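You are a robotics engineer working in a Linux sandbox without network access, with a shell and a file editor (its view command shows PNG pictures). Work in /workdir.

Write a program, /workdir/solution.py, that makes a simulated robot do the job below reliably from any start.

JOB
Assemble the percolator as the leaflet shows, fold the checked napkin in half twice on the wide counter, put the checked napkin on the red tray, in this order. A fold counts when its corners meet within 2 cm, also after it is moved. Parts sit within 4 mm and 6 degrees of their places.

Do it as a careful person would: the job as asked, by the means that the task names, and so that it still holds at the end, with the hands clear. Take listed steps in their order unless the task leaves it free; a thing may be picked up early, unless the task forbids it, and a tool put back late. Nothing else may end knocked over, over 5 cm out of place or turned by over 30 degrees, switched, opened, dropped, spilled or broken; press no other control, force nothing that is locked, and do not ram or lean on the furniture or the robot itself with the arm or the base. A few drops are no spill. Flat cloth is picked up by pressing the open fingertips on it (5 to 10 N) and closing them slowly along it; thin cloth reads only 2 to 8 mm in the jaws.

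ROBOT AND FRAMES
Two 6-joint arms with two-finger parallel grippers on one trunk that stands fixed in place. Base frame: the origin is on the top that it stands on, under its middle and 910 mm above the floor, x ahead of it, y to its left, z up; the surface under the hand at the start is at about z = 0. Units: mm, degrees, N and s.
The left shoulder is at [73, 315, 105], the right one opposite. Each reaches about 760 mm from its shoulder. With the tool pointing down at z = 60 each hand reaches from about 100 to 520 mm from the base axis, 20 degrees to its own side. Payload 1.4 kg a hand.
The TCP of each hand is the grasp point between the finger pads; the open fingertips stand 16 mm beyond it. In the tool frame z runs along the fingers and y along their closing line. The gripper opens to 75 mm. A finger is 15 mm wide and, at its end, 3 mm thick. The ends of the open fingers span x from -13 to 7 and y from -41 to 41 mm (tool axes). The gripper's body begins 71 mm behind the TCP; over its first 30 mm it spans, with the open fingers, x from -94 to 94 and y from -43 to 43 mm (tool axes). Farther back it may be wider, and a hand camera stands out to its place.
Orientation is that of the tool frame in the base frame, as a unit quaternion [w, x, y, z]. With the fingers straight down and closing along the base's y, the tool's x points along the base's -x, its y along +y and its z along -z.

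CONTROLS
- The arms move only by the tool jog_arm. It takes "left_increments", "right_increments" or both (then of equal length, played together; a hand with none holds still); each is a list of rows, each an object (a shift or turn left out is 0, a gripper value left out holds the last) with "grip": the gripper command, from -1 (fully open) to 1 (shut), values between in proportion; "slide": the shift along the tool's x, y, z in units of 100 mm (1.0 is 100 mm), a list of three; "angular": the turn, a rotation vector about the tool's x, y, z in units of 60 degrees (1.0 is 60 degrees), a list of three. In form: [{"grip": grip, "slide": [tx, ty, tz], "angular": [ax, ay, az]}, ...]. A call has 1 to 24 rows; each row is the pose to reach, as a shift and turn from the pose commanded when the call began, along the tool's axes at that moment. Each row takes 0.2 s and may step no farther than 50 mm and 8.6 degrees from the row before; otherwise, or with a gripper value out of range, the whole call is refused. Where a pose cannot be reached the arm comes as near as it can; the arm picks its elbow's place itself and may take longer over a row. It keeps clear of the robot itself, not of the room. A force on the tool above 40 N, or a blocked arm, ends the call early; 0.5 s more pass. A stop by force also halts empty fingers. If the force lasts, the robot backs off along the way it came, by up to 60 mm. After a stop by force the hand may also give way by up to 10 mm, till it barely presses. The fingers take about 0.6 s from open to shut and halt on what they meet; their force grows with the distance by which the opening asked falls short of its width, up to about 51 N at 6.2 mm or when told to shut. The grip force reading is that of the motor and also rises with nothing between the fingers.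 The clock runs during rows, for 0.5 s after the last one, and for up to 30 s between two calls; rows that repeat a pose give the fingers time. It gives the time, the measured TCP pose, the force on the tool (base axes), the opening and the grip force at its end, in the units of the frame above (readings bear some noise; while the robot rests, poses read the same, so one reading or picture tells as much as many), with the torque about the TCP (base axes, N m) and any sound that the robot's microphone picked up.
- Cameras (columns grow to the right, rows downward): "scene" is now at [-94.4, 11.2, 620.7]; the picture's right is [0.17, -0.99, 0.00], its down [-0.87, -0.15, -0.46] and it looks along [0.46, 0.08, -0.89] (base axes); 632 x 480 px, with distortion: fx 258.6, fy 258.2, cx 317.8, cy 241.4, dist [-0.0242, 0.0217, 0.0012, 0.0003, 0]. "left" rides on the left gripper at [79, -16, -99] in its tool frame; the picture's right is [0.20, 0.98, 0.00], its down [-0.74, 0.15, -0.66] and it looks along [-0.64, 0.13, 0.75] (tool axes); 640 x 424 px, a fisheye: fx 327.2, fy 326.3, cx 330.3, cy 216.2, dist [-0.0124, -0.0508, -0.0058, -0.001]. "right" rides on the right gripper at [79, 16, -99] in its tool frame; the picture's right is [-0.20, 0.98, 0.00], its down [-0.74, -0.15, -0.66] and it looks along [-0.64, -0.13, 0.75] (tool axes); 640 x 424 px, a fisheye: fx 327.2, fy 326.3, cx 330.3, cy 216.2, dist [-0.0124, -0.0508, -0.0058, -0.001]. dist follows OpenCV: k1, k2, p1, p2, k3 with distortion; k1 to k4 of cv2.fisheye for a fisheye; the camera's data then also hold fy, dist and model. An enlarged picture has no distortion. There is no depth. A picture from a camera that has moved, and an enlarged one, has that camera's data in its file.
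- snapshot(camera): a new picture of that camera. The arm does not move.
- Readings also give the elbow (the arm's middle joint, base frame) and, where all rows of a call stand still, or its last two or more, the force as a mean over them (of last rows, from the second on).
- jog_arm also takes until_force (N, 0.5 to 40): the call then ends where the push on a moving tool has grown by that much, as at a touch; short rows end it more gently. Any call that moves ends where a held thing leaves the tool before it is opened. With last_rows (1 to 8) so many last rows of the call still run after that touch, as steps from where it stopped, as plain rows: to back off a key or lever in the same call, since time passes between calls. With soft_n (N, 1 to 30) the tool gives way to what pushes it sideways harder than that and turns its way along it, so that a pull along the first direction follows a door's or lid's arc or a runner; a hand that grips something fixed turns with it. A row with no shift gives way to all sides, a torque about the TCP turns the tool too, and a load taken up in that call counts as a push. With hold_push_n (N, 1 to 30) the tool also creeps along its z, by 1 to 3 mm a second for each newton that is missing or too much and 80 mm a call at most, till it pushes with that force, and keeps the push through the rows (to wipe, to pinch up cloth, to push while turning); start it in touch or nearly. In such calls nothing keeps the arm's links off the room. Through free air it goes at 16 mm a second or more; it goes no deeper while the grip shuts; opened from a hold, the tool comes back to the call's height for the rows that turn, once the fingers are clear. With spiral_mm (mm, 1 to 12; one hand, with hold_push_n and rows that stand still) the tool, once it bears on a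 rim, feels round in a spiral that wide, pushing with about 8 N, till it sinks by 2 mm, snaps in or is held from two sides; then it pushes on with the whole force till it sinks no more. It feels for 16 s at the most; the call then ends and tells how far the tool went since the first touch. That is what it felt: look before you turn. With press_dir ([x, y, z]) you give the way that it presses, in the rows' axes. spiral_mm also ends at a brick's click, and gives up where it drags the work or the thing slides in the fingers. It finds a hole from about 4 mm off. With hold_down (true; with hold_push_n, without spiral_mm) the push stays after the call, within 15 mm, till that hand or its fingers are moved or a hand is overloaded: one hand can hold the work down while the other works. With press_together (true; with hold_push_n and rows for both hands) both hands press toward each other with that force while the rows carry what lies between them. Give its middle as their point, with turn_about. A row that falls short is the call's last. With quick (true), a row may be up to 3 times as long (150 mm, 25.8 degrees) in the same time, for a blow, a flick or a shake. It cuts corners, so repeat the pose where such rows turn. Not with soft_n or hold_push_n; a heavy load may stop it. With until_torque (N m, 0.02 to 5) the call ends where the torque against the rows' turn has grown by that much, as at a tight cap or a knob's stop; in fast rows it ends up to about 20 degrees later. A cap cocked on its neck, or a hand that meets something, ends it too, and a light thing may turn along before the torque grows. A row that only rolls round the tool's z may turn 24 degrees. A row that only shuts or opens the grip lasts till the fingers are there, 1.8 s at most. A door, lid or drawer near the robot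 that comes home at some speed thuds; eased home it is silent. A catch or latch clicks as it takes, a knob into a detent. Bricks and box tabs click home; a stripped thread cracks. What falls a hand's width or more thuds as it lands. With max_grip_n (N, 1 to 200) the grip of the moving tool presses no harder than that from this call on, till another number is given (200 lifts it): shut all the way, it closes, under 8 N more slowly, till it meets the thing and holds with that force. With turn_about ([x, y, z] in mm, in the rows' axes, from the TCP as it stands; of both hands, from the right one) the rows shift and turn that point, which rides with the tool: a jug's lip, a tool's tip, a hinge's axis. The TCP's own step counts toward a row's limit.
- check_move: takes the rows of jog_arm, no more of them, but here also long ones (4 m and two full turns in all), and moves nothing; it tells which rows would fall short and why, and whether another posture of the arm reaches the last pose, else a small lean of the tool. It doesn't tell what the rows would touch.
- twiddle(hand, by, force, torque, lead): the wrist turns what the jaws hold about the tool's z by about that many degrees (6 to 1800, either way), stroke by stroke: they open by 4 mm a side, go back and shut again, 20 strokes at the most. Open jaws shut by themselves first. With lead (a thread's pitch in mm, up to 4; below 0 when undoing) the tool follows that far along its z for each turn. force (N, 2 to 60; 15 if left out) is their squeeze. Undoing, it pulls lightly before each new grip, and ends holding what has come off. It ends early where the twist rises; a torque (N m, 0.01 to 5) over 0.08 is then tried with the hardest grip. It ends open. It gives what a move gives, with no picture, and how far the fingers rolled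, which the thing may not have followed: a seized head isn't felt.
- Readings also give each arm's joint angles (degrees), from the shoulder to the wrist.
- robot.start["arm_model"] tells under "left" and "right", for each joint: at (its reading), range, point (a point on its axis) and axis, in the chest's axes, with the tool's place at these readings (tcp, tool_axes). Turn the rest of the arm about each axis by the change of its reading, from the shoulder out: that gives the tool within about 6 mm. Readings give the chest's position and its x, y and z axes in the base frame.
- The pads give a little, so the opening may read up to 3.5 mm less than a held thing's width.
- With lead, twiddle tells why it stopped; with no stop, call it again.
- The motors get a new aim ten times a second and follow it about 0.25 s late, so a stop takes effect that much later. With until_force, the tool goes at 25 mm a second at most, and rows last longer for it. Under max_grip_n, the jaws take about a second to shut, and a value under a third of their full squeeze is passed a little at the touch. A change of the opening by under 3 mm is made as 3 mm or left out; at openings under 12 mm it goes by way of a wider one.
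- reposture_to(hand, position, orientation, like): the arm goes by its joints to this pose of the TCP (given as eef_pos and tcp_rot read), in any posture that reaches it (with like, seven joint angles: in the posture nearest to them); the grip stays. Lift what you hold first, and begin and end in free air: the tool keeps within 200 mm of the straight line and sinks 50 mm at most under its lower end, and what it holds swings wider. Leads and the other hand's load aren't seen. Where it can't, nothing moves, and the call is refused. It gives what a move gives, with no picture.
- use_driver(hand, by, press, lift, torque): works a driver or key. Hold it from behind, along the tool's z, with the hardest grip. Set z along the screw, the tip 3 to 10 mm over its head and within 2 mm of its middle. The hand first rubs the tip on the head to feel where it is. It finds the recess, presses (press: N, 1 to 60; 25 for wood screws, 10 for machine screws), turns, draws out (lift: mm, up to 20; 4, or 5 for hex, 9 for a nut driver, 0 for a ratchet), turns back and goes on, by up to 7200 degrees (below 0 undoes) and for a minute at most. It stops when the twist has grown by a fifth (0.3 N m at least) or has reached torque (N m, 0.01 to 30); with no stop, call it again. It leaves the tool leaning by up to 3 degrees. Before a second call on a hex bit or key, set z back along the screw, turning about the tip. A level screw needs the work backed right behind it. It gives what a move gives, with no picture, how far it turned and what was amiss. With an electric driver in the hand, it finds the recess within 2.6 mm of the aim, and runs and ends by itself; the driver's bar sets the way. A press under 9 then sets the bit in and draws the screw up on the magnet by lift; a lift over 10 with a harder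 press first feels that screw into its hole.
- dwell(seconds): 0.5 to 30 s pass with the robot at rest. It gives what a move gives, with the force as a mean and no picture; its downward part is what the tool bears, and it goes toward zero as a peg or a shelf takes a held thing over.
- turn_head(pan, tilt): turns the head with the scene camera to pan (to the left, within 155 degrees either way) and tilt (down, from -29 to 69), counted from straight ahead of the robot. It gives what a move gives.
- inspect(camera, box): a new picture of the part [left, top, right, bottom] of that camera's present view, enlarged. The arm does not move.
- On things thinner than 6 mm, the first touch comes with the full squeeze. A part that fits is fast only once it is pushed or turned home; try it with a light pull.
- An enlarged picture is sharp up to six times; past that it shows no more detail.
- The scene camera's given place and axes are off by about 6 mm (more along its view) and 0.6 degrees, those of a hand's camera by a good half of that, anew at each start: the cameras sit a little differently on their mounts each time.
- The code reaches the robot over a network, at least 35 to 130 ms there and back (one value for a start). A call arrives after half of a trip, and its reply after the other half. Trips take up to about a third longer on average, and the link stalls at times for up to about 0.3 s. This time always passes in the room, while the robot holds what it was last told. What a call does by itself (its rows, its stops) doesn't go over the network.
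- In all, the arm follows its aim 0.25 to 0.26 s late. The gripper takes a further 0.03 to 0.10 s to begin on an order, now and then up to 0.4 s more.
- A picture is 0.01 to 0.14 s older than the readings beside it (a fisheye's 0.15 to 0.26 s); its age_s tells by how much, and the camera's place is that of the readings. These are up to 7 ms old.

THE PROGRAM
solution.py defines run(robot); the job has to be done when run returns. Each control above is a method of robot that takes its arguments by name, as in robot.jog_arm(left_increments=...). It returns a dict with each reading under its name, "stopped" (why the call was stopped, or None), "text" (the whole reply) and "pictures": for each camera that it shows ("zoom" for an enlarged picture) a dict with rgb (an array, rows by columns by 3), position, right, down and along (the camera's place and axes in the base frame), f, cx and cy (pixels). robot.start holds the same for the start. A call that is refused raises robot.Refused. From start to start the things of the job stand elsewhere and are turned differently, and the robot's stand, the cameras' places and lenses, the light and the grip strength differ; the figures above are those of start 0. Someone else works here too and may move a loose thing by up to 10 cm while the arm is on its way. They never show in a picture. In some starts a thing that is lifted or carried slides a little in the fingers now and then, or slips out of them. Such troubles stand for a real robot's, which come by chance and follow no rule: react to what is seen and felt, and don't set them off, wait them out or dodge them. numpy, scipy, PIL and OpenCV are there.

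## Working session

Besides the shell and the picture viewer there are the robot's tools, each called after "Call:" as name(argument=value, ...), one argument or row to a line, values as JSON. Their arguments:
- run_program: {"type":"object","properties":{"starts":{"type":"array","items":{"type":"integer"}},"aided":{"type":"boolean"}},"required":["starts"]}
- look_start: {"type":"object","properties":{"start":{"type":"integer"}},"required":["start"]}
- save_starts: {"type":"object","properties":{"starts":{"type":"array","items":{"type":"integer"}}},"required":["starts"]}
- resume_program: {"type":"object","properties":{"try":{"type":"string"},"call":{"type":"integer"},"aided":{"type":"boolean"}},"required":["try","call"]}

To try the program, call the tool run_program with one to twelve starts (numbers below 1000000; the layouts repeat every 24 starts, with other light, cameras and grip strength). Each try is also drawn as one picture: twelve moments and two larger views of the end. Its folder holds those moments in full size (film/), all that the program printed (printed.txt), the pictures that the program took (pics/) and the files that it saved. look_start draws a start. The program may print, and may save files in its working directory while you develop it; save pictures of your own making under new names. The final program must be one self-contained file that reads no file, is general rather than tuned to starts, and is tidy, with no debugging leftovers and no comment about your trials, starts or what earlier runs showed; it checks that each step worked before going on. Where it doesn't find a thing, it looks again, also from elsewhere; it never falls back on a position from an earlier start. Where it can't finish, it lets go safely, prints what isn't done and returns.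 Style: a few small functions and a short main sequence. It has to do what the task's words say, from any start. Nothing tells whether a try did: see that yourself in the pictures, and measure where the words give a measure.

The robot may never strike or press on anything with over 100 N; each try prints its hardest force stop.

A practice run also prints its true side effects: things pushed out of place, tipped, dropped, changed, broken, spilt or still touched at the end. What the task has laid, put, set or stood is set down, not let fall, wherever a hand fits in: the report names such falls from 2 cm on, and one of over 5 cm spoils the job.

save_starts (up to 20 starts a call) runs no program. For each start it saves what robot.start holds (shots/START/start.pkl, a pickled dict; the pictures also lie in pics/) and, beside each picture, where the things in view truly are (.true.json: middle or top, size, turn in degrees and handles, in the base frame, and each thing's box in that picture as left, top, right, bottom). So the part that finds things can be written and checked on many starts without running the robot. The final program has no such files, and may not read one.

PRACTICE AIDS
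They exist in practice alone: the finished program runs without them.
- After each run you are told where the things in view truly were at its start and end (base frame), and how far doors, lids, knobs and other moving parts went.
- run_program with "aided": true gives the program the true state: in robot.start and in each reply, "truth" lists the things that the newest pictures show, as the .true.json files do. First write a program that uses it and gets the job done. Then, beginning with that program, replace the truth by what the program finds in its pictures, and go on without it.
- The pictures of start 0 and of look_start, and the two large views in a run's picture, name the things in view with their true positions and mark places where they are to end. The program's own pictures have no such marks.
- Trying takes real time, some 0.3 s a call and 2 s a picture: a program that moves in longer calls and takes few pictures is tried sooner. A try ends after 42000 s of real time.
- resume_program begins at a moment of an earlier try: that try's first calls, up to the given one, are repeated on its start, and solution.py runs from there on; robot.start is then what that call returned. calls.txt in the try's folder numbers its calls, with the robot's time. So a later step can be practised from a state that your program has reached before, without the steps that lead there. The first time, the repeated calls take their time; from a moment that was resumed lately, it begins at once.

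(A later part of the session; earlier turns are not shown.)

View /workdir/pics/m.png

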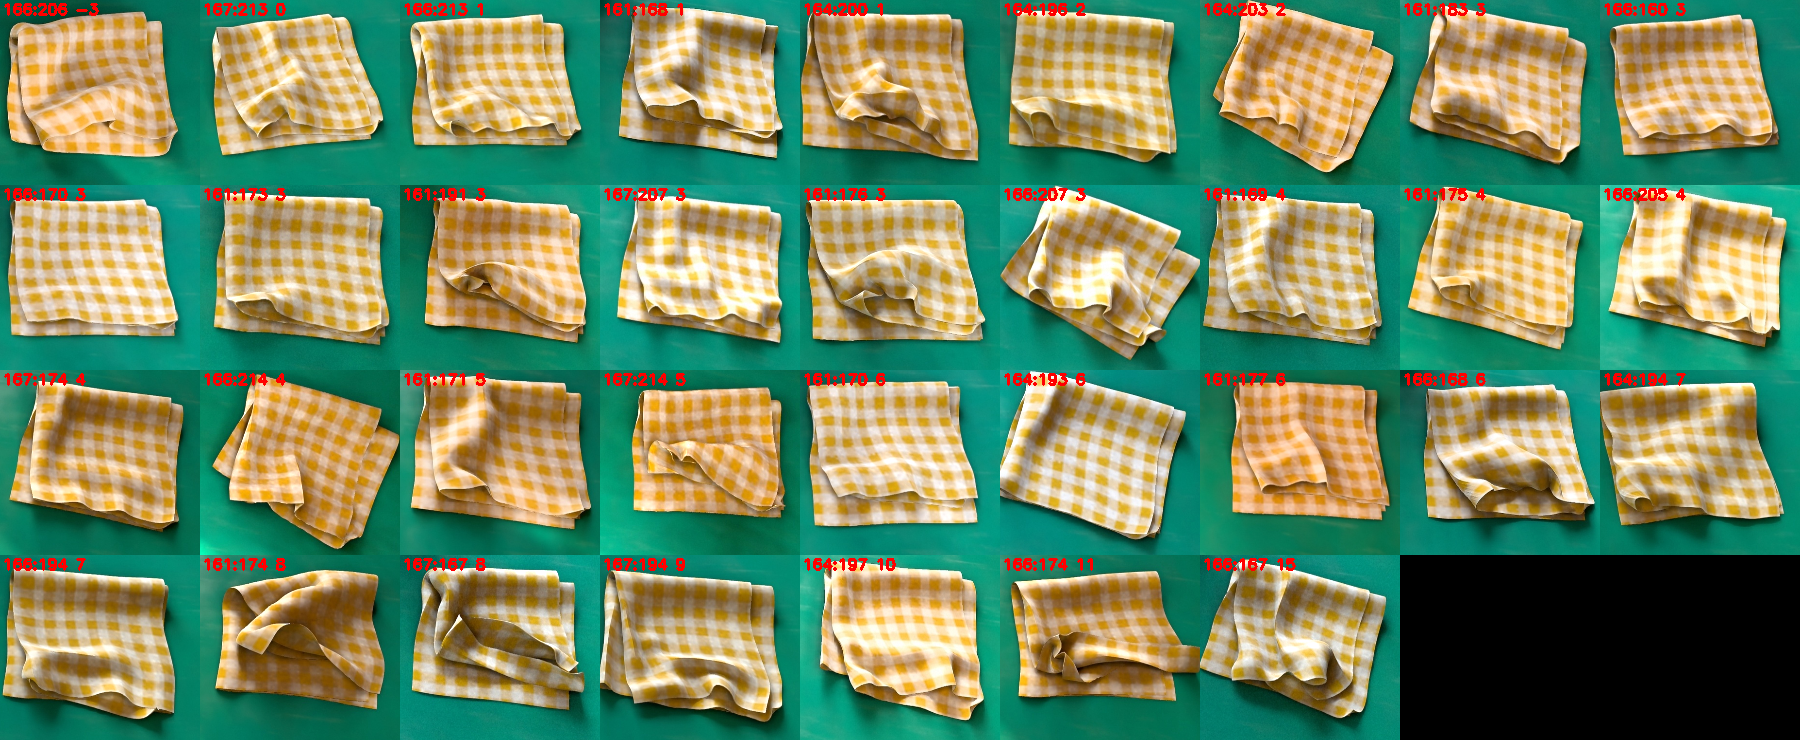

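```bash
cd /workdir && cat > /tmp/seq.py <<'E'
import cv2,glob,numpy as np,sys
rows=[]
for d in sys.argv[3:]:
    ps=sorted(glob.glob(f'runs/{d}/pics/*.png'))[int(sys.argv[1]):int(sys.argv[2])]
    ims=[]
    for p in ps:
        im=cv2.imread(p); im=im[0:300,130:530] if im.shape[0]==424 else cv2.resize(im,(400,300),interpolation=cv2.INTER_AREA)
        im=(255*(im/np.percentile(im,99)).clip(0,1)**.75).astype(np.uint8); cv2.putText(im,p.split('/')[-1],(2,14),0,.5,(0,0,255),1); ims.append(cv2.resize(im,(320,240),interpolation=cv2.INTER_AREA))
    rows.append(np.hstack(ims))
cv2.imwrite('pics/m.png',np.vstack(rows))
E
ls runs/167_start214/pics/*.png | tail -14 | xargs -n1 basename | tr '\n' ' '; python3 /tmp/seq.py -10 -4 167_start214 167_start167 167_start174 166_start170 166_start207
```

```text
239_zoom.png 241_zoom.png 246_left.png 247_zoom.png 259_zoom.png 263_zoom.png 267_right.png 272_zoom.png 275_right.png 276_left.png 279_left.png 282_right.png 286_zoom.png 287_zoom.png 
```

View /workdir/pics/m.png

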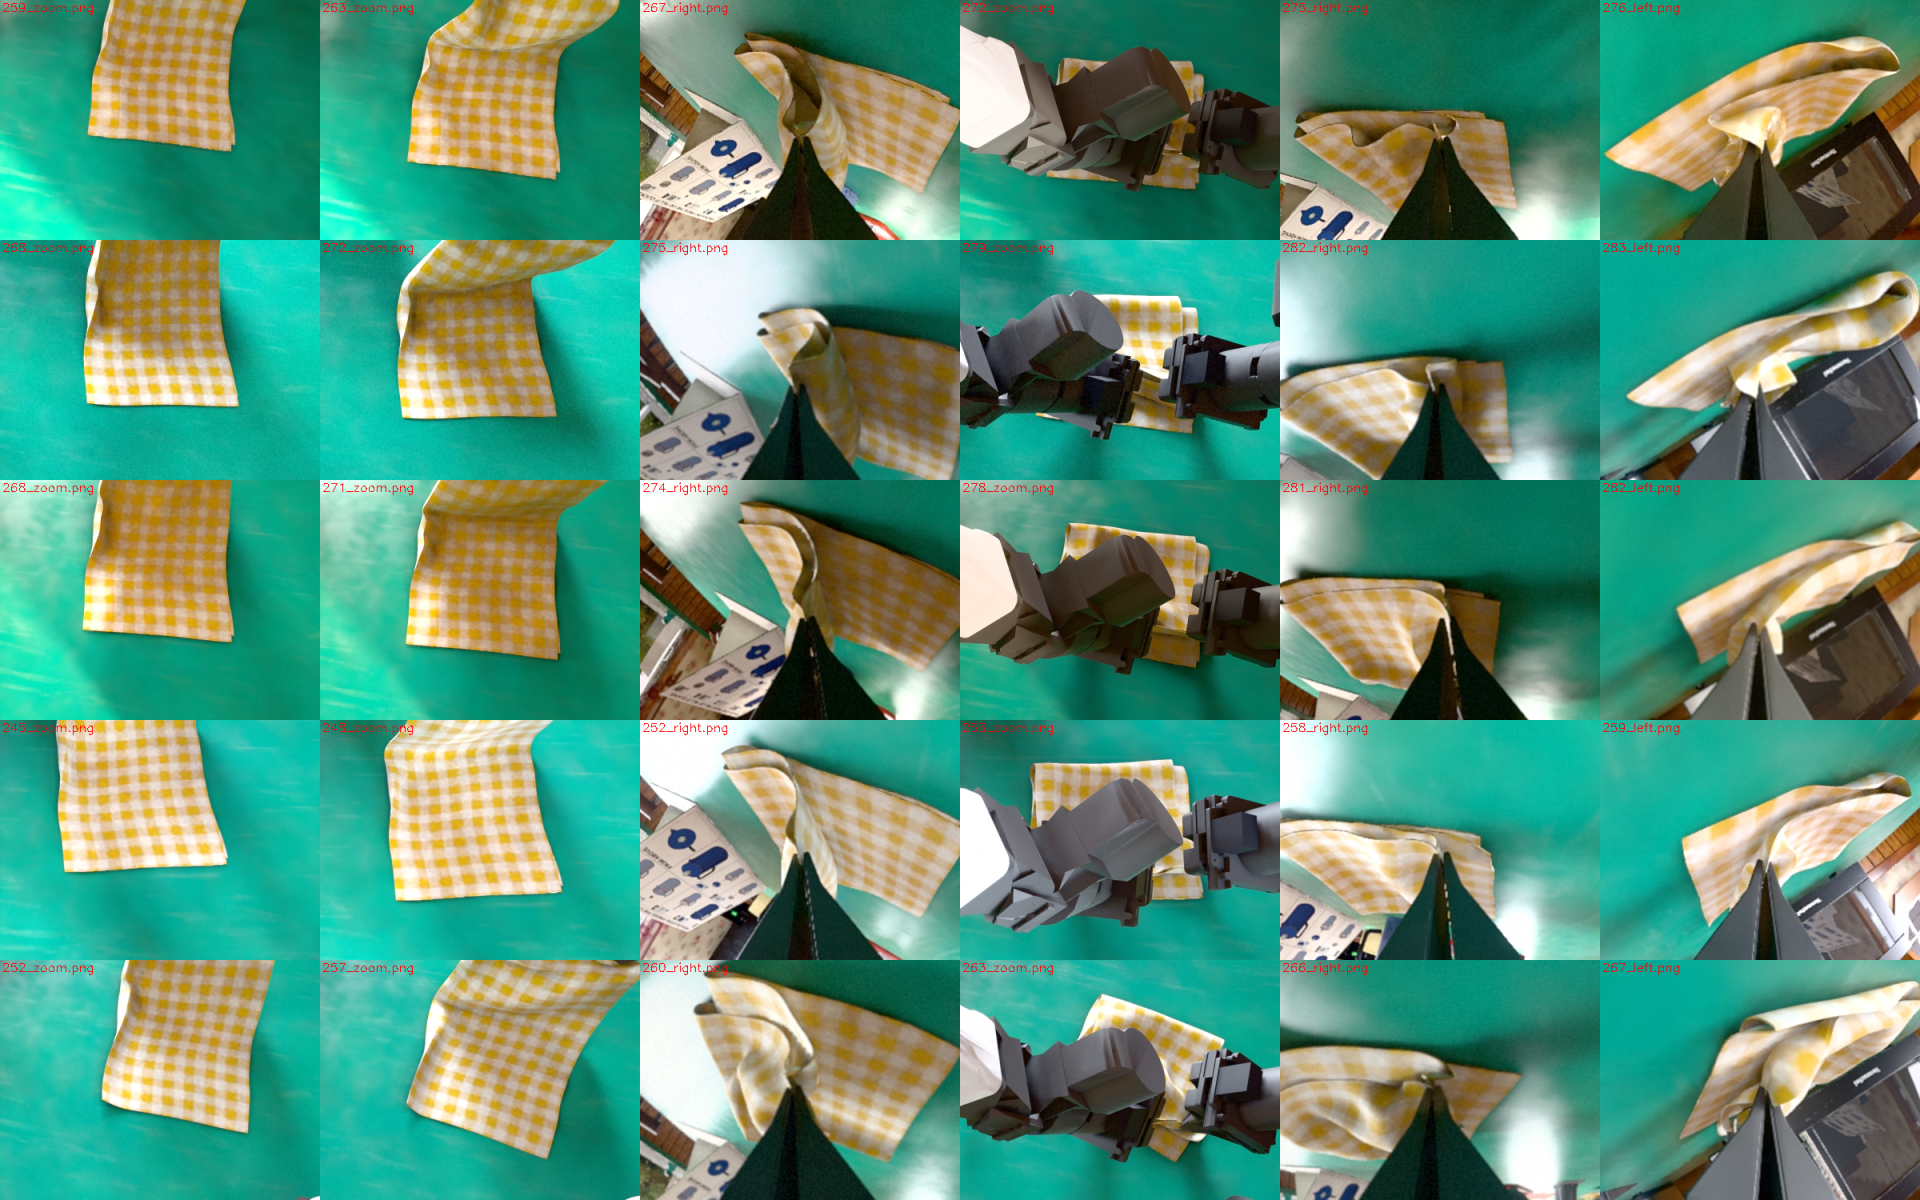

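```bash
cd /workdir && ls dev/src && wc dev/src/* && cat dev/src/f_folding.py
```

```text
a_geometry.py
b_robot.py
c_parts.py
d_assembly.py
e_cloth_vision.py
f_folding.py
g_delivery.py
z_main.py
  198   773  6361 dev/src/a_geometry.py
  285  1859 14956 dev/src/b_robot.py
  168  1515  9666 dev/src/c_parts.py
  259  1667 13285 dev/src/d_assembly.py
  142  1090  7379 dev/src/e_cloth_vision.py
  510  3603 28268 dev/src/f_folding.py
  150   942  7574 dev/src/g_delivery.py
   22   103  1022 dev/src/z_main.py
 1734 11552 88511 total
# ---------------------------------------------------------------- handling the napkin

PRESS = 9  # the force of the fingertips on the cloth
LEVEL = -1  # the tilt at which both fingers bear about alike once they press
RIDGE = 50  # the opening with which the middle of the napkin is pinched
LANDING = 275  # x of the fingertips when they have laid a fold down
ON_CLOTH = lattice(range(-30, 26, 5), [LEVEL], [0])
IN_AIR = lattice(range(-30, 51, 5), range(-10, 61, 10), [0])
AT_CORNER = {'left': lattice((25, 35), [-7.5], (40, 50)), 'right': lattice((0, 10), [-6.3], [-35])}
BITE, SCRAPE = {'left': 38, 'right': 46}, 10  # the opening and the force with which a corner is scraped up
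ASIDE = {'left': 6, 'right': 0}  # how far left of the corner that begins, as a leaning hand creeps to the right
LYING = np.array([172, 159])  # how long the lying half looks on its right and left side when the corners will meet
LIFT, INSET = 130, 12  # where the fingertips hold a corner: over the counter while the crease forms, and in from the side
SIDE = 343  # of the open napkin
AMPLE = 22  # room for a hand


def slanted(arm, p, forward, lean, tilt, swing):
    """The pose with the tips at p that closes along `forward` turned by the swing, tilts that way and leans inward."""
    yaw = heading(forward) + swing
    return tilted(tips_at(p, yaw - 90 * arm.sign, lean), towards(yaw), tilt)


def upper_side(T):
    """The way from the lower finger of a tilted hand to the upper one."""
    return T[:3, 1] * np.sign(T[2, 1])


def plan_hands(points, forward, wishes, stances, posts):
    """For both hands, the stances (lean, tilt, skew) nearest to the wished ones that leave them room; and that room."""
    rooms, bodies, costs = [], [], []
    for arm, p in points.items():
        room, body = zip(*(arm.clearance(slanted(arm, p, forward, *stance), posts) for stance in stances))
        rooms.append(np.array(room))
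        bodies.append(np.array(body))
        costs.append(np.sum(((stances - wishes[arm]) / [20, 15, 12]) ** 2, 1) + 0.5 * np.maximum(15 - rooms[-1], 0))
    a, b = bodies[0][:, None, :, None], bodies[1][:, None]
    apart = np.min(norm(a[..., :3] - b[..., :3]) - a[..., 3] - b[..., 3], (2, 3))
    i, j = np.unravel_index(np.argmin(costs[0][:, None] + costs[1] + 0.5 * np.maximum(30 - apart, 0)), apart.shape)
    return dict(zip(points, stances[[i, j]])), min(rooms[0][i], rooms[1][j], apart[i, j])


def roomiest(arm, poses, posts):
    """The room that the hand has in the best of the poses, earlier ones preferred, and the index of that one."""
    best = (-np.inf, 0)
    for i, T in enumerate(poses):
        if best[0] < AMPLE - i:
            best = max(best, (min(arm.clearance(T, posts)[0], AMPLE) - i, i))
    return best


def motion(centre, move, angle):
    """A level motion that turns things about the centre and shifts them."""
    return rigid(about_z(angle), centre + move) @ rigid(p=-centre)


def oblong_room(poses, half, posts):
    """The room between the posts and an oblong with these half sides at the poses (x, y, heading)."""
    room = np.inf
    for place, radius, _ in posts:
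        d = (place[0] - poses[..., 0] + 1j * (place[1] - poses[..., 1])) * np.exp(-1j * np.radians(poses[..., 2]))
        dx, dy = np.abs(d.real) - half[0], np.abs(d.imag) - half[1]
        room = np.minimum(room, np.hypot(np.maximum(dx, 0), np.maximum(dy, 0)) + np.minimum(np.maximum(dx, dy), 0) - radius)
    return room


class Napkin:
    """Where the napkin lies, and the ways of sliding it."""

    def __init__(self, rig):
        self.rig = rig
        self.posts = self.seen = self.rim = self.corners = None

    def look(self, near=None):
        """Find the napkin, on the counter's right part or near a given place."""
        self.seen = overview(self.rig, COUNTER if near is None else plane(near - 200, near + 200, 1, 2))
        self.rim = silhouette(self.seen)
        self.corners = corners_of(self.rim)
        self.C = report(self)  # dbg
        if near is not None and norm(self.middle - near) > 70:
            self.look(self.middle)

    def survey(self, near=None):
        """Begin a step with the hands clear, and with a new look at the napkin and at what stands round it."""
        self.rig.withdraw()
        self.look(near)
        self.posts, self.rig.on_cloth = obstacles(self.rig), True

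    @property
    def folds(self):
        """How often the napkin is folded, by its size."""
        errors = np.abs(np.sort(self.sides) - SIDE / np.array([[1, 1], [2, 1], [2, 2]])).max(1)
        if errors.min() > 55:
            raise Trouble('the napkin does not lie flat and square')
        return errors.argmin()

    @property
    def middle(self):
        return self.corners.mean(0)

    @property
    def forward(self):
        near_left, near_right, far_right, far_left = self.corners
        return unit(far_left - near_left + far_right - near_right)

    @property
    def sides(self):
        """The napkin's lengths away from the robot and across."""
        edges = norm(self.corners - np.roll(self.corners, 1, 0))
        return np.array([edges[::2].mean(), edges[1::2].mean()])

    @property
    def barriers(self):
        """The posts that the lying napkin can run into."""
        bases = [(arm.base + [0, y, 0], 50 - abs(y) / 4, 0) for arm in self.rig.arms for y in (-65, 0, 65)]
        return self.posts[:1] + self.posts[-3:] + bases

    def edge(self, p, way):
        """The point where the napkin ends, going that way from p."""
        offsets = self.rim - p
        reach = offsets[np.abs(offsets @ np.cross(way, UP)) < 25] @ way
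        return p + way * np.median(reach[reach > 0])

    def check(self, arms, sigma):
        if not all(calibrate(arm, self.seen, sigma) for arm in arms):
            raise Trouble('the napkin is not where it was seen')

    def approach(self, arm, p, yaws, motions, width, force):
        """Press the open fingers on the cloth at p, in the pose that leaves the hand most room during the motions."""
        rig, poses = self.rig, [tips_at(p, yaw, lean) for yaw in yaws for lean in (0, -15, 15, -30, 30)]
        rooms = [min(arm.clearance(M @ T, self.posts)[0] for M in [np.eye(4), rigid(p=UP * 30), *motions]) for T in poses]
        best = np.argmax(np.minimum(rooms, 20) - [60 * T[2, 2] - 0.02 * arm.solve(T)[1] for T in poses])
        say('  approach', arm.side, p[:2], yaws[best // 5], best % 5, rooms[best])  # dbg
        if rooms[best] < -10:
            raise Trouble('there is no room for the hand')
        rig.go({arm: arm.swing(arm.raised(poses[best], 210))}, width=width)
        rig.go({arm: arm.raised(poses[best], 110)})
        self.check([arm], 3)
        rig.go({arm: arm.raised(poses[best], 55)}, step=25)
        rig.settle({arm: shift(poses[best], UP * 22)}, 2, step=25)
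        rig.touch(arm, p[2] + 1, force, 10)

    def slide(self, arm, p, motions, yaws=np.arange(0, 360, 15)):
        """Press on the cloth at p and take it through the motions; its layers keep their places on each other."""
        self.approach(arm, p, yaws, motions[::-3], 75, PRESS)
        arm.log = []  # dbg
        first = arm.pose
        for M in [*motions, motions[-1]]:
            self.rig.level([arm], PRESS)
            step = motion(arm.tip, (apply(M @ first, TIP) - arm.tip) * FLAT, np.degrees(gap(arm.pose, M @ first)[5]))
            self.rig.go({arm: step @ arm.pose}, 12, 5, hold_push_n=PRESS, press_dir=downward(arm), hold_down=True)
        say('  slid', (gap(first, arm.pose) * [1, 1, 1, 57, 57, 57])[[0, 1, 5]].round(), len(arm.log))  # dbg
        self.rig.go({arm: shift(arm.pose, UP * 45)}, step=15)
        self.rig.rise(arm, 200)

    def arrange(self, half, hands, places, cost):
        """Slide the napkin to a place (x, y, heading) of low cost where each hand has room in one of its poses on it."""
        def worth(place):
            T = rigid(about_z(place[2]), place * FLAT)
            room = min(oblong_room(place, half, self.barriers) + 20, AMPLE)
            for arm, poses in hands.items():
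                room = min(room, roomiest(arm, T @ poses, self.posts)[0]) if room > -20 else room
            return room - cost(place)

        goal = max(places, key=worth)
        for margin in (8, 12, 16, 24, 32):
            length, width = self.sides
            now = at_height(self.middle, heading(self.forward) + 90 * (length < 0.75 * width))
            say('arr', *now.round().astype(int), round(worth(now)), '>', *goal.astype(int), round(worth(goal)))  # dbg
            if worth(now) > worth(goal) - margin:
                return
            change = goal - now + UP * 5 * np.clip((goal - now)[2] / 3, -1, 1)
            motions = [motion(self.middle, step * FLAT, step[2]) for step in np.linspace(0, change, int(norm(change) / 11) + 3)[1:]]
            self.slide(self.rig.right, self.middle, motions, now[2] + (np.arange(0, 360, 30) if half[0] == half[1] else np.array([90, 270, 290])))
            self.look()
        raise Trouble('the napkin does not slide to where there is room')


class Folding:
    """Folds the napkin by pinching it up along its middle with both hands and laying it down doubled."""

    def __init__(self, napkin):
        self.rig, self.napkin = napkin.rig, napkin
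        self.aim = dict.fromkeys(self.rig.arms, 0)  # how far beyond the middle each hand pinches, after a lopsided pinch

    def grips(self):
        """The points near the middle of the left and right edge at which the hands pinch."""
        napkin = self.napkin
        near_left, near_right, far_right, far_left = napkin.corners
        across = unit(2 * unit(near_left - near_right + far_left - far_right) + np.cross(UP, napkin.forward))
        return {arm: napkin.edge(napkin.middle + napkin.forward * aim, across * arm.sign) - across * arm.sign * 16 for arm, aim in self.aim.items()}

    def route(self, grips, forward, stances, steps):
        """The hands' poses at each step (ahead, height, tilt) from the grip points, each planned from the one before."""
        paths = {arm: [] for arm in grips}
        for ahead, height, tilts in steps:
            points = {arm: p + forward * ahead + UP * height for arm, p in grips.items()}
            wishes = {arm: (stances[arm][0], tilt, 0) for arm, tilt in zip(grips, np.broadcast_to(tilts, 2))}
            stances, room = plan_hands(points, forward, wishes, IN_AIR, self.napkin.posts)
            if room < 8: say('  tight', ahead, height, *stances.values(), room)  # dbg
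            for arm in grips:
                paths[arm].append(slanted(arm, points[arm], forward, *stances[arm]))
        return paths

    def descend(self, grips, stances):
        """Bring the open hands just over the grip points, checking on the way that they see the napkin where it was."""
        rig, forward = self.rig, self.napkin.forward
        paths = self.route(grips, forward, stances, [(0, 80, 0), (0, 130, 0), (0, 240, 30)])
        low = {arm: slanted(arm, grips[arm], forward, *stances[arm]) for arm in grips}
        rig.go({arm: arm.swing(path[2]) for arm, path in paths.items()}, width=75)
        rig.go({arm: path[1] for arm, path in paths.items()})
        for arm in grips:
            if not arm.mount.any():
                arm.find_mount()
        self.napkin.check(grips, 0.5)
        rig.go({arm: [paths[arm][0], shift(low[arm], UP * 30)] for arm in grips}, step=25, width=RIDGE)
        self.napkin.check(grips, 0.5)
        rig.settle({arm: shift(T, UP * 10) for arm, T in low.items()}, 1.2, step=25)
        return low

    def pinch(self):
        """Press the fingertips on the cloth, gather a ridge between them, and shut them on it."""
        rig, arms = self.rig, self.rig.arms
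        span = rig.left.tip - rig.right.tip
        gathered(self.napkin, 0)  # dbg
        for arm in arms:
            arm.log = []  # dbg
            rig.touch(arm, 0, PRESS, 8, hold_down=True)
        for width in (RIDGE - 10, RIDGE - 20):
            rig.level(arms, PRESS)
            gathered(self.napkin, 1)  # dbg
            crept = np.clip(norm(span) - norm(rig.left.tip - rig.right.tip), 0, 10)  # the soft wrists give as they press
            apart = {arm: inv(arm.pose) @ shift(arm.pose, unit(span) * arm.sign * crept) for arm in arms}
            rig.jog({arm: [jog_row(apart[arm], width + more) for more in (10, 5, 0, 0)] for arm in arms},
                    hold_push_n=PRESS, press_dir=downward(*arms), hold_down=True)
        gathered(self.napkin, 1)  # dbg
        for arm in arms:
            rig.push(arm, 1, 10)
        while not rig.jog(dict.fromkeys(arms, [jog_row(np.eye(4), 0)] * 3)):
            pass
        gathered(self.napkin, 1); say('pinch', *[arm.width for arm in arms])  # dbg

    def lopsided(self, arm):
        """By how much more cloth lies beyond the hand than before it; 0 if a corner does not show."""
        forward, outward = self.napkin.forward, np.cross(UP, self.napkin.forward) * arm.sign
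        with suppress(Trouble):
            corners = [corner_seen(arm, arm.tip * FLAT + way * 130 + outward * 15, unit(way + outward), 45) for way in (forward, -forward)]
            return (sum(corners) - 2 * arm.tip) @ forward
        return 0

    def check_pinch(self, low):
        """Make sure that both hands hold the napkin at its middle; if not, put it down and smooth it out."""
        rig, errors = self.rig, {arm: self.lopsided(arm) for arm in low}
        gathered(self.napkin, 2); say('lopsided', *errors.values())  # dbg
        if any(abs(errors[arm]) > 19 or arm.width < 1 for arm in low):
            self.aim = {arm: self.aim[arm] + errors[arm] / 9 for arm in low}
            rig.go({arm: shift(T, UP * 4) for arm, T in low.items()}, step=10)
            for widths in ([None] * 5, [14], range(20, 76, 9)):
                rig.jog(dict.fromkeys(low, [jog_row(np.eye(4), width) for width in widths]), hold_push_n=PRESS, press_dir=downward(*low))
            raise Trouble('the fingers miss the middle of the napkin')

    def touch_down(self):
        """Feel for the lying cloth, as the hands' heights are not known well where they lay it down."""
        for arm in self.rig.arms:
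            self.rig.touch(arm, 3, 2, 6)

    def let_go(self, forward, stances):
        """Raise the upper fingers of the tilted hands off the cloth, and draw the lower ones out from under it."""
        rig = self.rig
        opened = {arm: shift(arm.pose, 18 * upper_side(arm.pose)) for arm in rig.arms}
        rig.go(opened, step=8, width=38)
        close(rig.right, 'e')  # dbg
        clear = {arm: apply(T, TIP) - 25 * unit(T[:3, 2] * FLAT) for arm, T in opened.items()}
        rig.go(self.route(clear, forward, stances, [(0, 10, 45), (-10, 30, 45), (20, 145, 45)]), step=15)

    def landing(self):
        """The place between the pot and the microwave where a fold is laid down."""
        pot, (wall, radius, _) = self.napkin.posts[0][0], self.napkin.posts[-1]
        return np.array([LANDING, min((pot[1] - 44 + wall[1] + radius) / 2, -150), 0])

    def first_fold(self):
        """Pinch the napkin up along its middle till both halves hang, and lay it down doubled."""
        rig, napkin, hang = self.rig, self.napkin, SIDE / 2 - 10
        hands = {arm: [slanted(arm, [0, arm.sign * 155, 0], towards(0), lean, LEVEL, 0) for lean in (-25, -15, 0, 10, 20)] for arm in rig.arms}
        now = at_height(napkin.middle, heading(napkin.forward))
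        napkin.arrange((175, 175), hands, now + lattice(range(-135, 46, 15), range(-90, 61, 15), [0]),
                       lambda place: 0.06 * norm(place - now))
        keep(rig)  # dbg
        grips, forward = self.grips(), napkin.forward
        stances, room = plan_hands(grips, forward, dict.fromkeys(grips, (0, LEVEL, 0)), ON_CLOTH, napkin.posts)
        say('stances', *stances.values(), room)  # dbg
        low = self.descend(grips, stances)
        self.pinch()
        apart = {arm: np.cross(UP, forward) * arm.sign * 4 for arm in grips}
        grips = {arm: p + apart[arm] for arm, p in grips.items()}
        rig.go({arm: shift(T, UP * 40 + apart[arm]) for arm, T in low.items()}, step=15)
        self.check_pinch(low)
        rig.go(self.route(grips, forward, stances, [(0, 70, 0), (0, 110, 10), (0, hang + 20, 30)]), step=15)
        half = norm(np.subtract(*grips.values())) / 2
        ends = {arm: self.landing() + [0, arm.sign * half, 0] for arm in grips}
        steps = [(hang + 45, hang + 20, 40), (hang + 25, hang, 40), (hang - 20, hang - 20, 40), (hang - 60, hang - 52, 40), (10, 20, 45), (0, 13, 45)]
        paths = self.route(ends, towards(0), stances, steps)
        rig.go({arm: path[0] for arm, path in paths.items()}, step=15)
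        rig.go({arm: path[1:] for arm, path in paths.items()}, step=15)
        self.touch_down()
        rig.settle({arm: shift(path[-1], [0, -4 * arm.sign, 0]) for arm, path in paths.items()}, 2.5, step=10)
        self.let_go(towards(0), stances)

    def second_fold(self):
        """Turn the doubled napkin lengthwise, take its far corners, draw it out a little, and lay them on the near ones."""
        rig, napkin, arms = self.rig, self.napkin, self.rig.arms[::-1]
        hands = {arm: [slanted(arm, [160, arm.sign * 75, 0], towards(0), *stance) for stance in AT_CORNER[arm.side]] for arm in arms}
        napkin.arrange((175, 88), hands, lattice((280, 295, 310), range(-260, -110, 10), (0, 8, 16, 24)),
                       lambda place: norm((place - self.landing() - [20, 25, 0]) * [0.3, 0.05, 0.4]))
        keep(rig)  # dbg
        grips = {arm: Corner(napkin, arm, corner).take() for arm, corner in zip(arms, napkin.corners[2:])}
        rel(napkin, 'held', rig.right.tip, rig.left.tip); keep(rig, 'held', napkin.corners, napkin.C, napkin.posts, FIRST, list(grips.values()))  # dbg
        Flip(self, grips).run()

    def fold(self, number):
        """Make the first or the second fold, unless it is there already, and check it."""
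        self.napkin.survey()
        if self.napkin.folds < number:
            (self.first_fold, self.second_fold)[self.napkin.folds]()
            self.napkin.look()
        if self.napkin.folds < number:
            raise Trouble('the fold has not formed')


class Flip:
    """Turns the far half over by its held corners. Where the crease forms decides whether the corners meet."""

    def __init__(self, folding, grips):
        self.folding, self.rig, self.grips = folding, folding.rig, grips
        self.forward, self.stances = folding.napkin.forward, dict.fromkeys(grips, (30, 0, 0))
        self.corner = folding.napkin.corners[1] + self.forward * 130  # the loose corner of the lying half
        self.span = None
        self.slack = np.array([-2.0, 4.0])  # by how much the right and the left hand keep inside the usual arc

    def look(self, within):
        """Follow the lying half's loose corner, and tell where the crease's ends are if they show."""
        middle = self.corner + about_z(45) @ self.forward * 120
        view = self.rig.scene(middle[0] + np.array([-150, 130]), middle[1] + np.array([-150, 150]))
        seen = layers(view, plane(middle - 180, middle + 180, 1, 1))
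        rim, ways = silhouette(seen, 0.03), [about_z(angle) @ self.forward for angle in (-145, -40, 40)]
        corner, *crease = (p if stands_free(seen, p := outermost(rim, way), way) else p * np.nan for way in ways)
        if norm(corner - self.corner) < within:
            self.corner = corner
        warp(self, view, crease, self.excess(crease))  # dbg
        return crease

    def excess(self, crease):
        """How much too long the lying half is on the right and on the left; a hidden end is taken to be like the other."""
        sides = crease - self.corner
        excess = sides @ (unit(sides[0]) if np.isfinite(sides).all() else self.forward) - LYING
        known = np.abs(excess) < 45
        return np.where(known, excess, excess[known].sum())

    def lead(self, steps):
        """Take the held corners through the steps (ahead of the lying corner, height, tilt)."""
        left, paths = np.cross(UP, self.forward), {arm: [] for arm in self.grips}
        for step in steps:
            inward = unit(self.forward * (SIDE / 2 - step[0]) - UP * (step[1] - 15))
            ends = self.corner + left * INSET + [0 * UP, left * self.span + UP * 8] + np.outer(self.slack, inward)
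            for arm, path in self.folding.route(dict(zip(paths, ends)), self.forward, self.stances, [step]).items():
                paths[arm] += path
        self.rig.go(paths, step=12)
        self.rig.settle({arm: path[-1] for arm, path in paths.items()}, 3, step=12)

    def taut_span(self):
        """Part the hands till the cloth between them tugs at the resting one."""
        left, right = self.rig.arms
        way = unit(left.tip - right.tip)
        for step in range(14):
            rest = right.tip
            self.rig.go({left: shift(left.pose, way * 5)})
            LOG.append(f'{(left.tip - right.tip) @ way:.0f}' + f'+{(right.tip - rest) @ way:.1f}' * int(abs((right.tip - rest) @ way) > 0.25))  # dbg
            if step and (right.tip - rest) @ way > 0.7:
                break
        return norm(left.tip - right.tip)

    def draw_out(self):
        """Drag the napkin forward by its raised end, and tell how far the hands are then ahead of the other end."""
        closer = {arm: p - np.cross(UP, self.forward) * arm.sign * 6 for arm, p in self.grips.items()}
        self.rig.go(self.folding.route(closer, self.forward, self.stances, [(5, 60, 20), (30, 100, 30), (75, LIFT - 4, 40)]), step=12)
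        self.span = self.taut_span() - 11
        say('span', *LOG[:1], *LOG[-3:]); LOG.clear()  # dbg
        self.look(100)
        return np.clip((self.rig.right.tip - self.corner) @ self.forward, 225, 255)

    def turn_over(self):
        self.lead([(160, LIFT, 30)])
        self.look(50)
        self.lead([(112, 100, 30), (75, 65, 40)])
        seen_from_afar = self.corner
        with suppress(Trouble):
            self.corner = corner_seen(self.rig.right, self.corner, about_z(-145) @ self.forward, 25)
        self.lead([(42, 34, 40), (19, 15, (20, 40))])
        self.corner = seen_from_afar
        return self.excess(self.look(25))

    def let_go(self):
        """One hand after the other opens a little and combs its corner out."""
        rig = self.rig
        for arm in rig.arms:
            rig.go({arm: shift(arm.pose, 9 * upper_side(arm.pose))}, step=4, width=20)
            points = {other: other.tip + np.cross(UP, self.forward) * other.sign * 28 for other in rig.arms}
            rig.go({arm: self.folding.route(points, self.forward, self.stances, [(-35, 0, 30), (-38, 35, 30)])[arm]}, step=10)
            where(rig, self.forward, 'p', arm)  # dbg
        rig.go(self.folding.route({arm: arm.tip for arm in rig.arms}, self.forward, self.stances, [(30, 120, 45)]), step=15)

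    def run(self):
        ahead = self.draw_out()
        for attempt in range(3):
            excess = self.turn_over()
            if attempt == 2 or max(abs(excess[0]), abs(excess[1] - excess[0]) / 2) < 13 + 2 * attempt:
                break
            self.lead([(75, 65, 30), (160, LIFT - 10, 30)])
            self.slack = self.slack - np.clip(excess * 0.3, -6, 6)
            self.lead([(230, LIFT - 10, 30), (ahead + 10 + self.slack[0], LIFT, 40)])
        self.lead([(19, 15, 40)])
        rig = self.rig; hand(rig.right, 'd'); hand(rig.left, 'd'); say('lay', *LOG); rel(self.folding.napkin, 'down', rig.right.tip); keep(rig, 'down', self.forward)  # dbg
        self.let_go()


class Corner:
    """A far corner of the doubled napkin, and the hand that takes it."""

    def __init__(self, napkin, arm, place):
        self.rig, self.napkin, self.arm, self.place = napkin.rig, napkin, arm, place
        self.bite, stances = BITE[arm.side], AT_CORNER[arm.side]
        room, best = roomiest(arm, [slanted(arm, place - napkin.forward * 12, napkin.forward, *stance) for stance in stances], napkin.posts)
        if room < 0:
            raise Trouble('there is no room for the hand')
        self.stance = stances[best]
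        self.out = about_z(self.stance[2]) @ napkin.forward

    def pose(self, distance, z):
        """The hand's pose at the height z, with the open outer finger that far beyond the corner."""
        p = self.place + self.out * (distance - self.bite / 2) + np.cross(UP, self.out) * ASIDE[self.arm.side]
        return self.arm.raised(slanted(self.arm, p, self.napkin.forward, *self.stance), z)

    @property
    def slope(self):
        """The tilt that the hand really has; it nears zero as the inner finger comes down on the cloth."""
        closing = self.arm.pose[:3, 1]
        return np.degrees(np.arcsin(closing[2] * np.sign(closing @ self.out)))

    def locate(self):
        """Find the counter's height and the corner's place from close by."""
        rig, arm = self.rig, self.arm
        above = self.pose(15, 45)
        rig.go({arm: shift(above, -15 * above[:3, 0] * FLAT)}, step=10, width=self.bite)
        self.place = corner_seen(arm, self.place, self.out, 50)
        rig.settle({arm: self.pose(15, 18)}, 3, step=15)
        rig.touch(arm, 0, 4, 8)
        self.place = corner_seen(arm, self.place, self.out, 40)
        if rig.robot.truth and arm is rig.right: FIRST.setdefault('map', (self.place - nap(rig)[0][0]) * FLAT)  # dbg
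        rig.go({arm: shift(arm.pose, UP * 25)}, step=10)
        return self.place

    def drag(self, distances, widths):
        arm = self.arm
        rows = [jog_row(inv(arm.pose) @ shift(arm.pose, -self.out * d), width) for d, width in zip(distances, widths)]
        self.rig.jog({arm: rows}, hold_push_n=SCRAPE, press_dir=downward(arm), hold_down=True)

    def scrape(self):
        """Sweep the corner into the jaws. The soft wrist, bent by the drag, keeps the outer finger under both layers."""
        rig, arm = self.rig, self.arm
        rig.settle({arm: self.pose(5, 8)}, step=10)
        rig.push(arm, SCRAPE, 6, hold_down=True)
        start = arm.tip
        self.log = [round((start - self.place) @ self.out + self.bite / 2), round((start - self.place) @ np.cross(UP, self.out))]; note = lambda: self.log.append((round(10 * self.slope), round((start - arm.tip) @ self.out), round((arm.tip - self.place) @ np.cross(UP, self.out))))  # dbg
        for _ in range(10):
            if (start - arm.tip) @ self.out < (3 if self.slope > -3.7 else 14):
                self.drag((3, 6, 9), [None] * 3)
        note(); close(arm, 'a' if arm is rig.right else 'A')  # dbg
        self.drag(np.arange(1, 7) * 1.5, self.bite - np.arange(1, 7) * 4)
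        note(); close(arm, 'b' if arm is rig.right else 'B')  # dbg
        rig.jaws(arm, 0, 0)

    def is_held(self):
        """Lift the corner and look whether a layer has stayed behind."""
        rig, arm = self.rig, self.arm
        rig.go({arm: shift(arm.pose, UP * 35 + self.out * 20)}, step=10)
        rig.go({arm: self.pose(-35, 50)}, step=10)
        rim = silhouette(layers(arm.look(), plane(self.place - 90, self.place + 90, 1, 1)), 0.05)
        cleared = (self.place - outermost(rim, self.out)) @ self.out
        say('scrape', arm.side[0], str(self.log).replace(' ', ''), arm.width, round(cleared), ints(in_tool(self.napkin)) * (arm is rig.right)); close(arm, 'c' if arm is rig.right else 'C')  # dbg
        return arm.width > 0.5 and cleared > (27 if arm is rig.left else 32)

    def take(self):
        """Get hold of the corner with all its layers, lean the hand out of the other's way, and tell where it is."""
        rig, arm = self.rig, self.arm
        rig.go({arm: arm.swing(self.pose(15, 220))}, width=self.bite)
        rig.go({arm: self.pose(15, 120)})
        calibrate(arm, self.napkin.seen, 2)
        home = self.locate()
        for _ in range(5):
            self.scrape()
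            if self.is_held():
                self.place, self.stance = home, (30, 0, self.stance[2] / 2)
                rig.go({arm: self.pose(self.bite / 2 - 40, 20)}, step=10)
                return home - self.out * 40
            rig.go({arm: self.pose(-11, 8)}, step=8)
            self.stance = self.stance * [1, 0, 1] + [0, max(self.stance[1], -6.5), 0]
            self.locate()
        raise Trouble('the fingers do not catch the corner')
```

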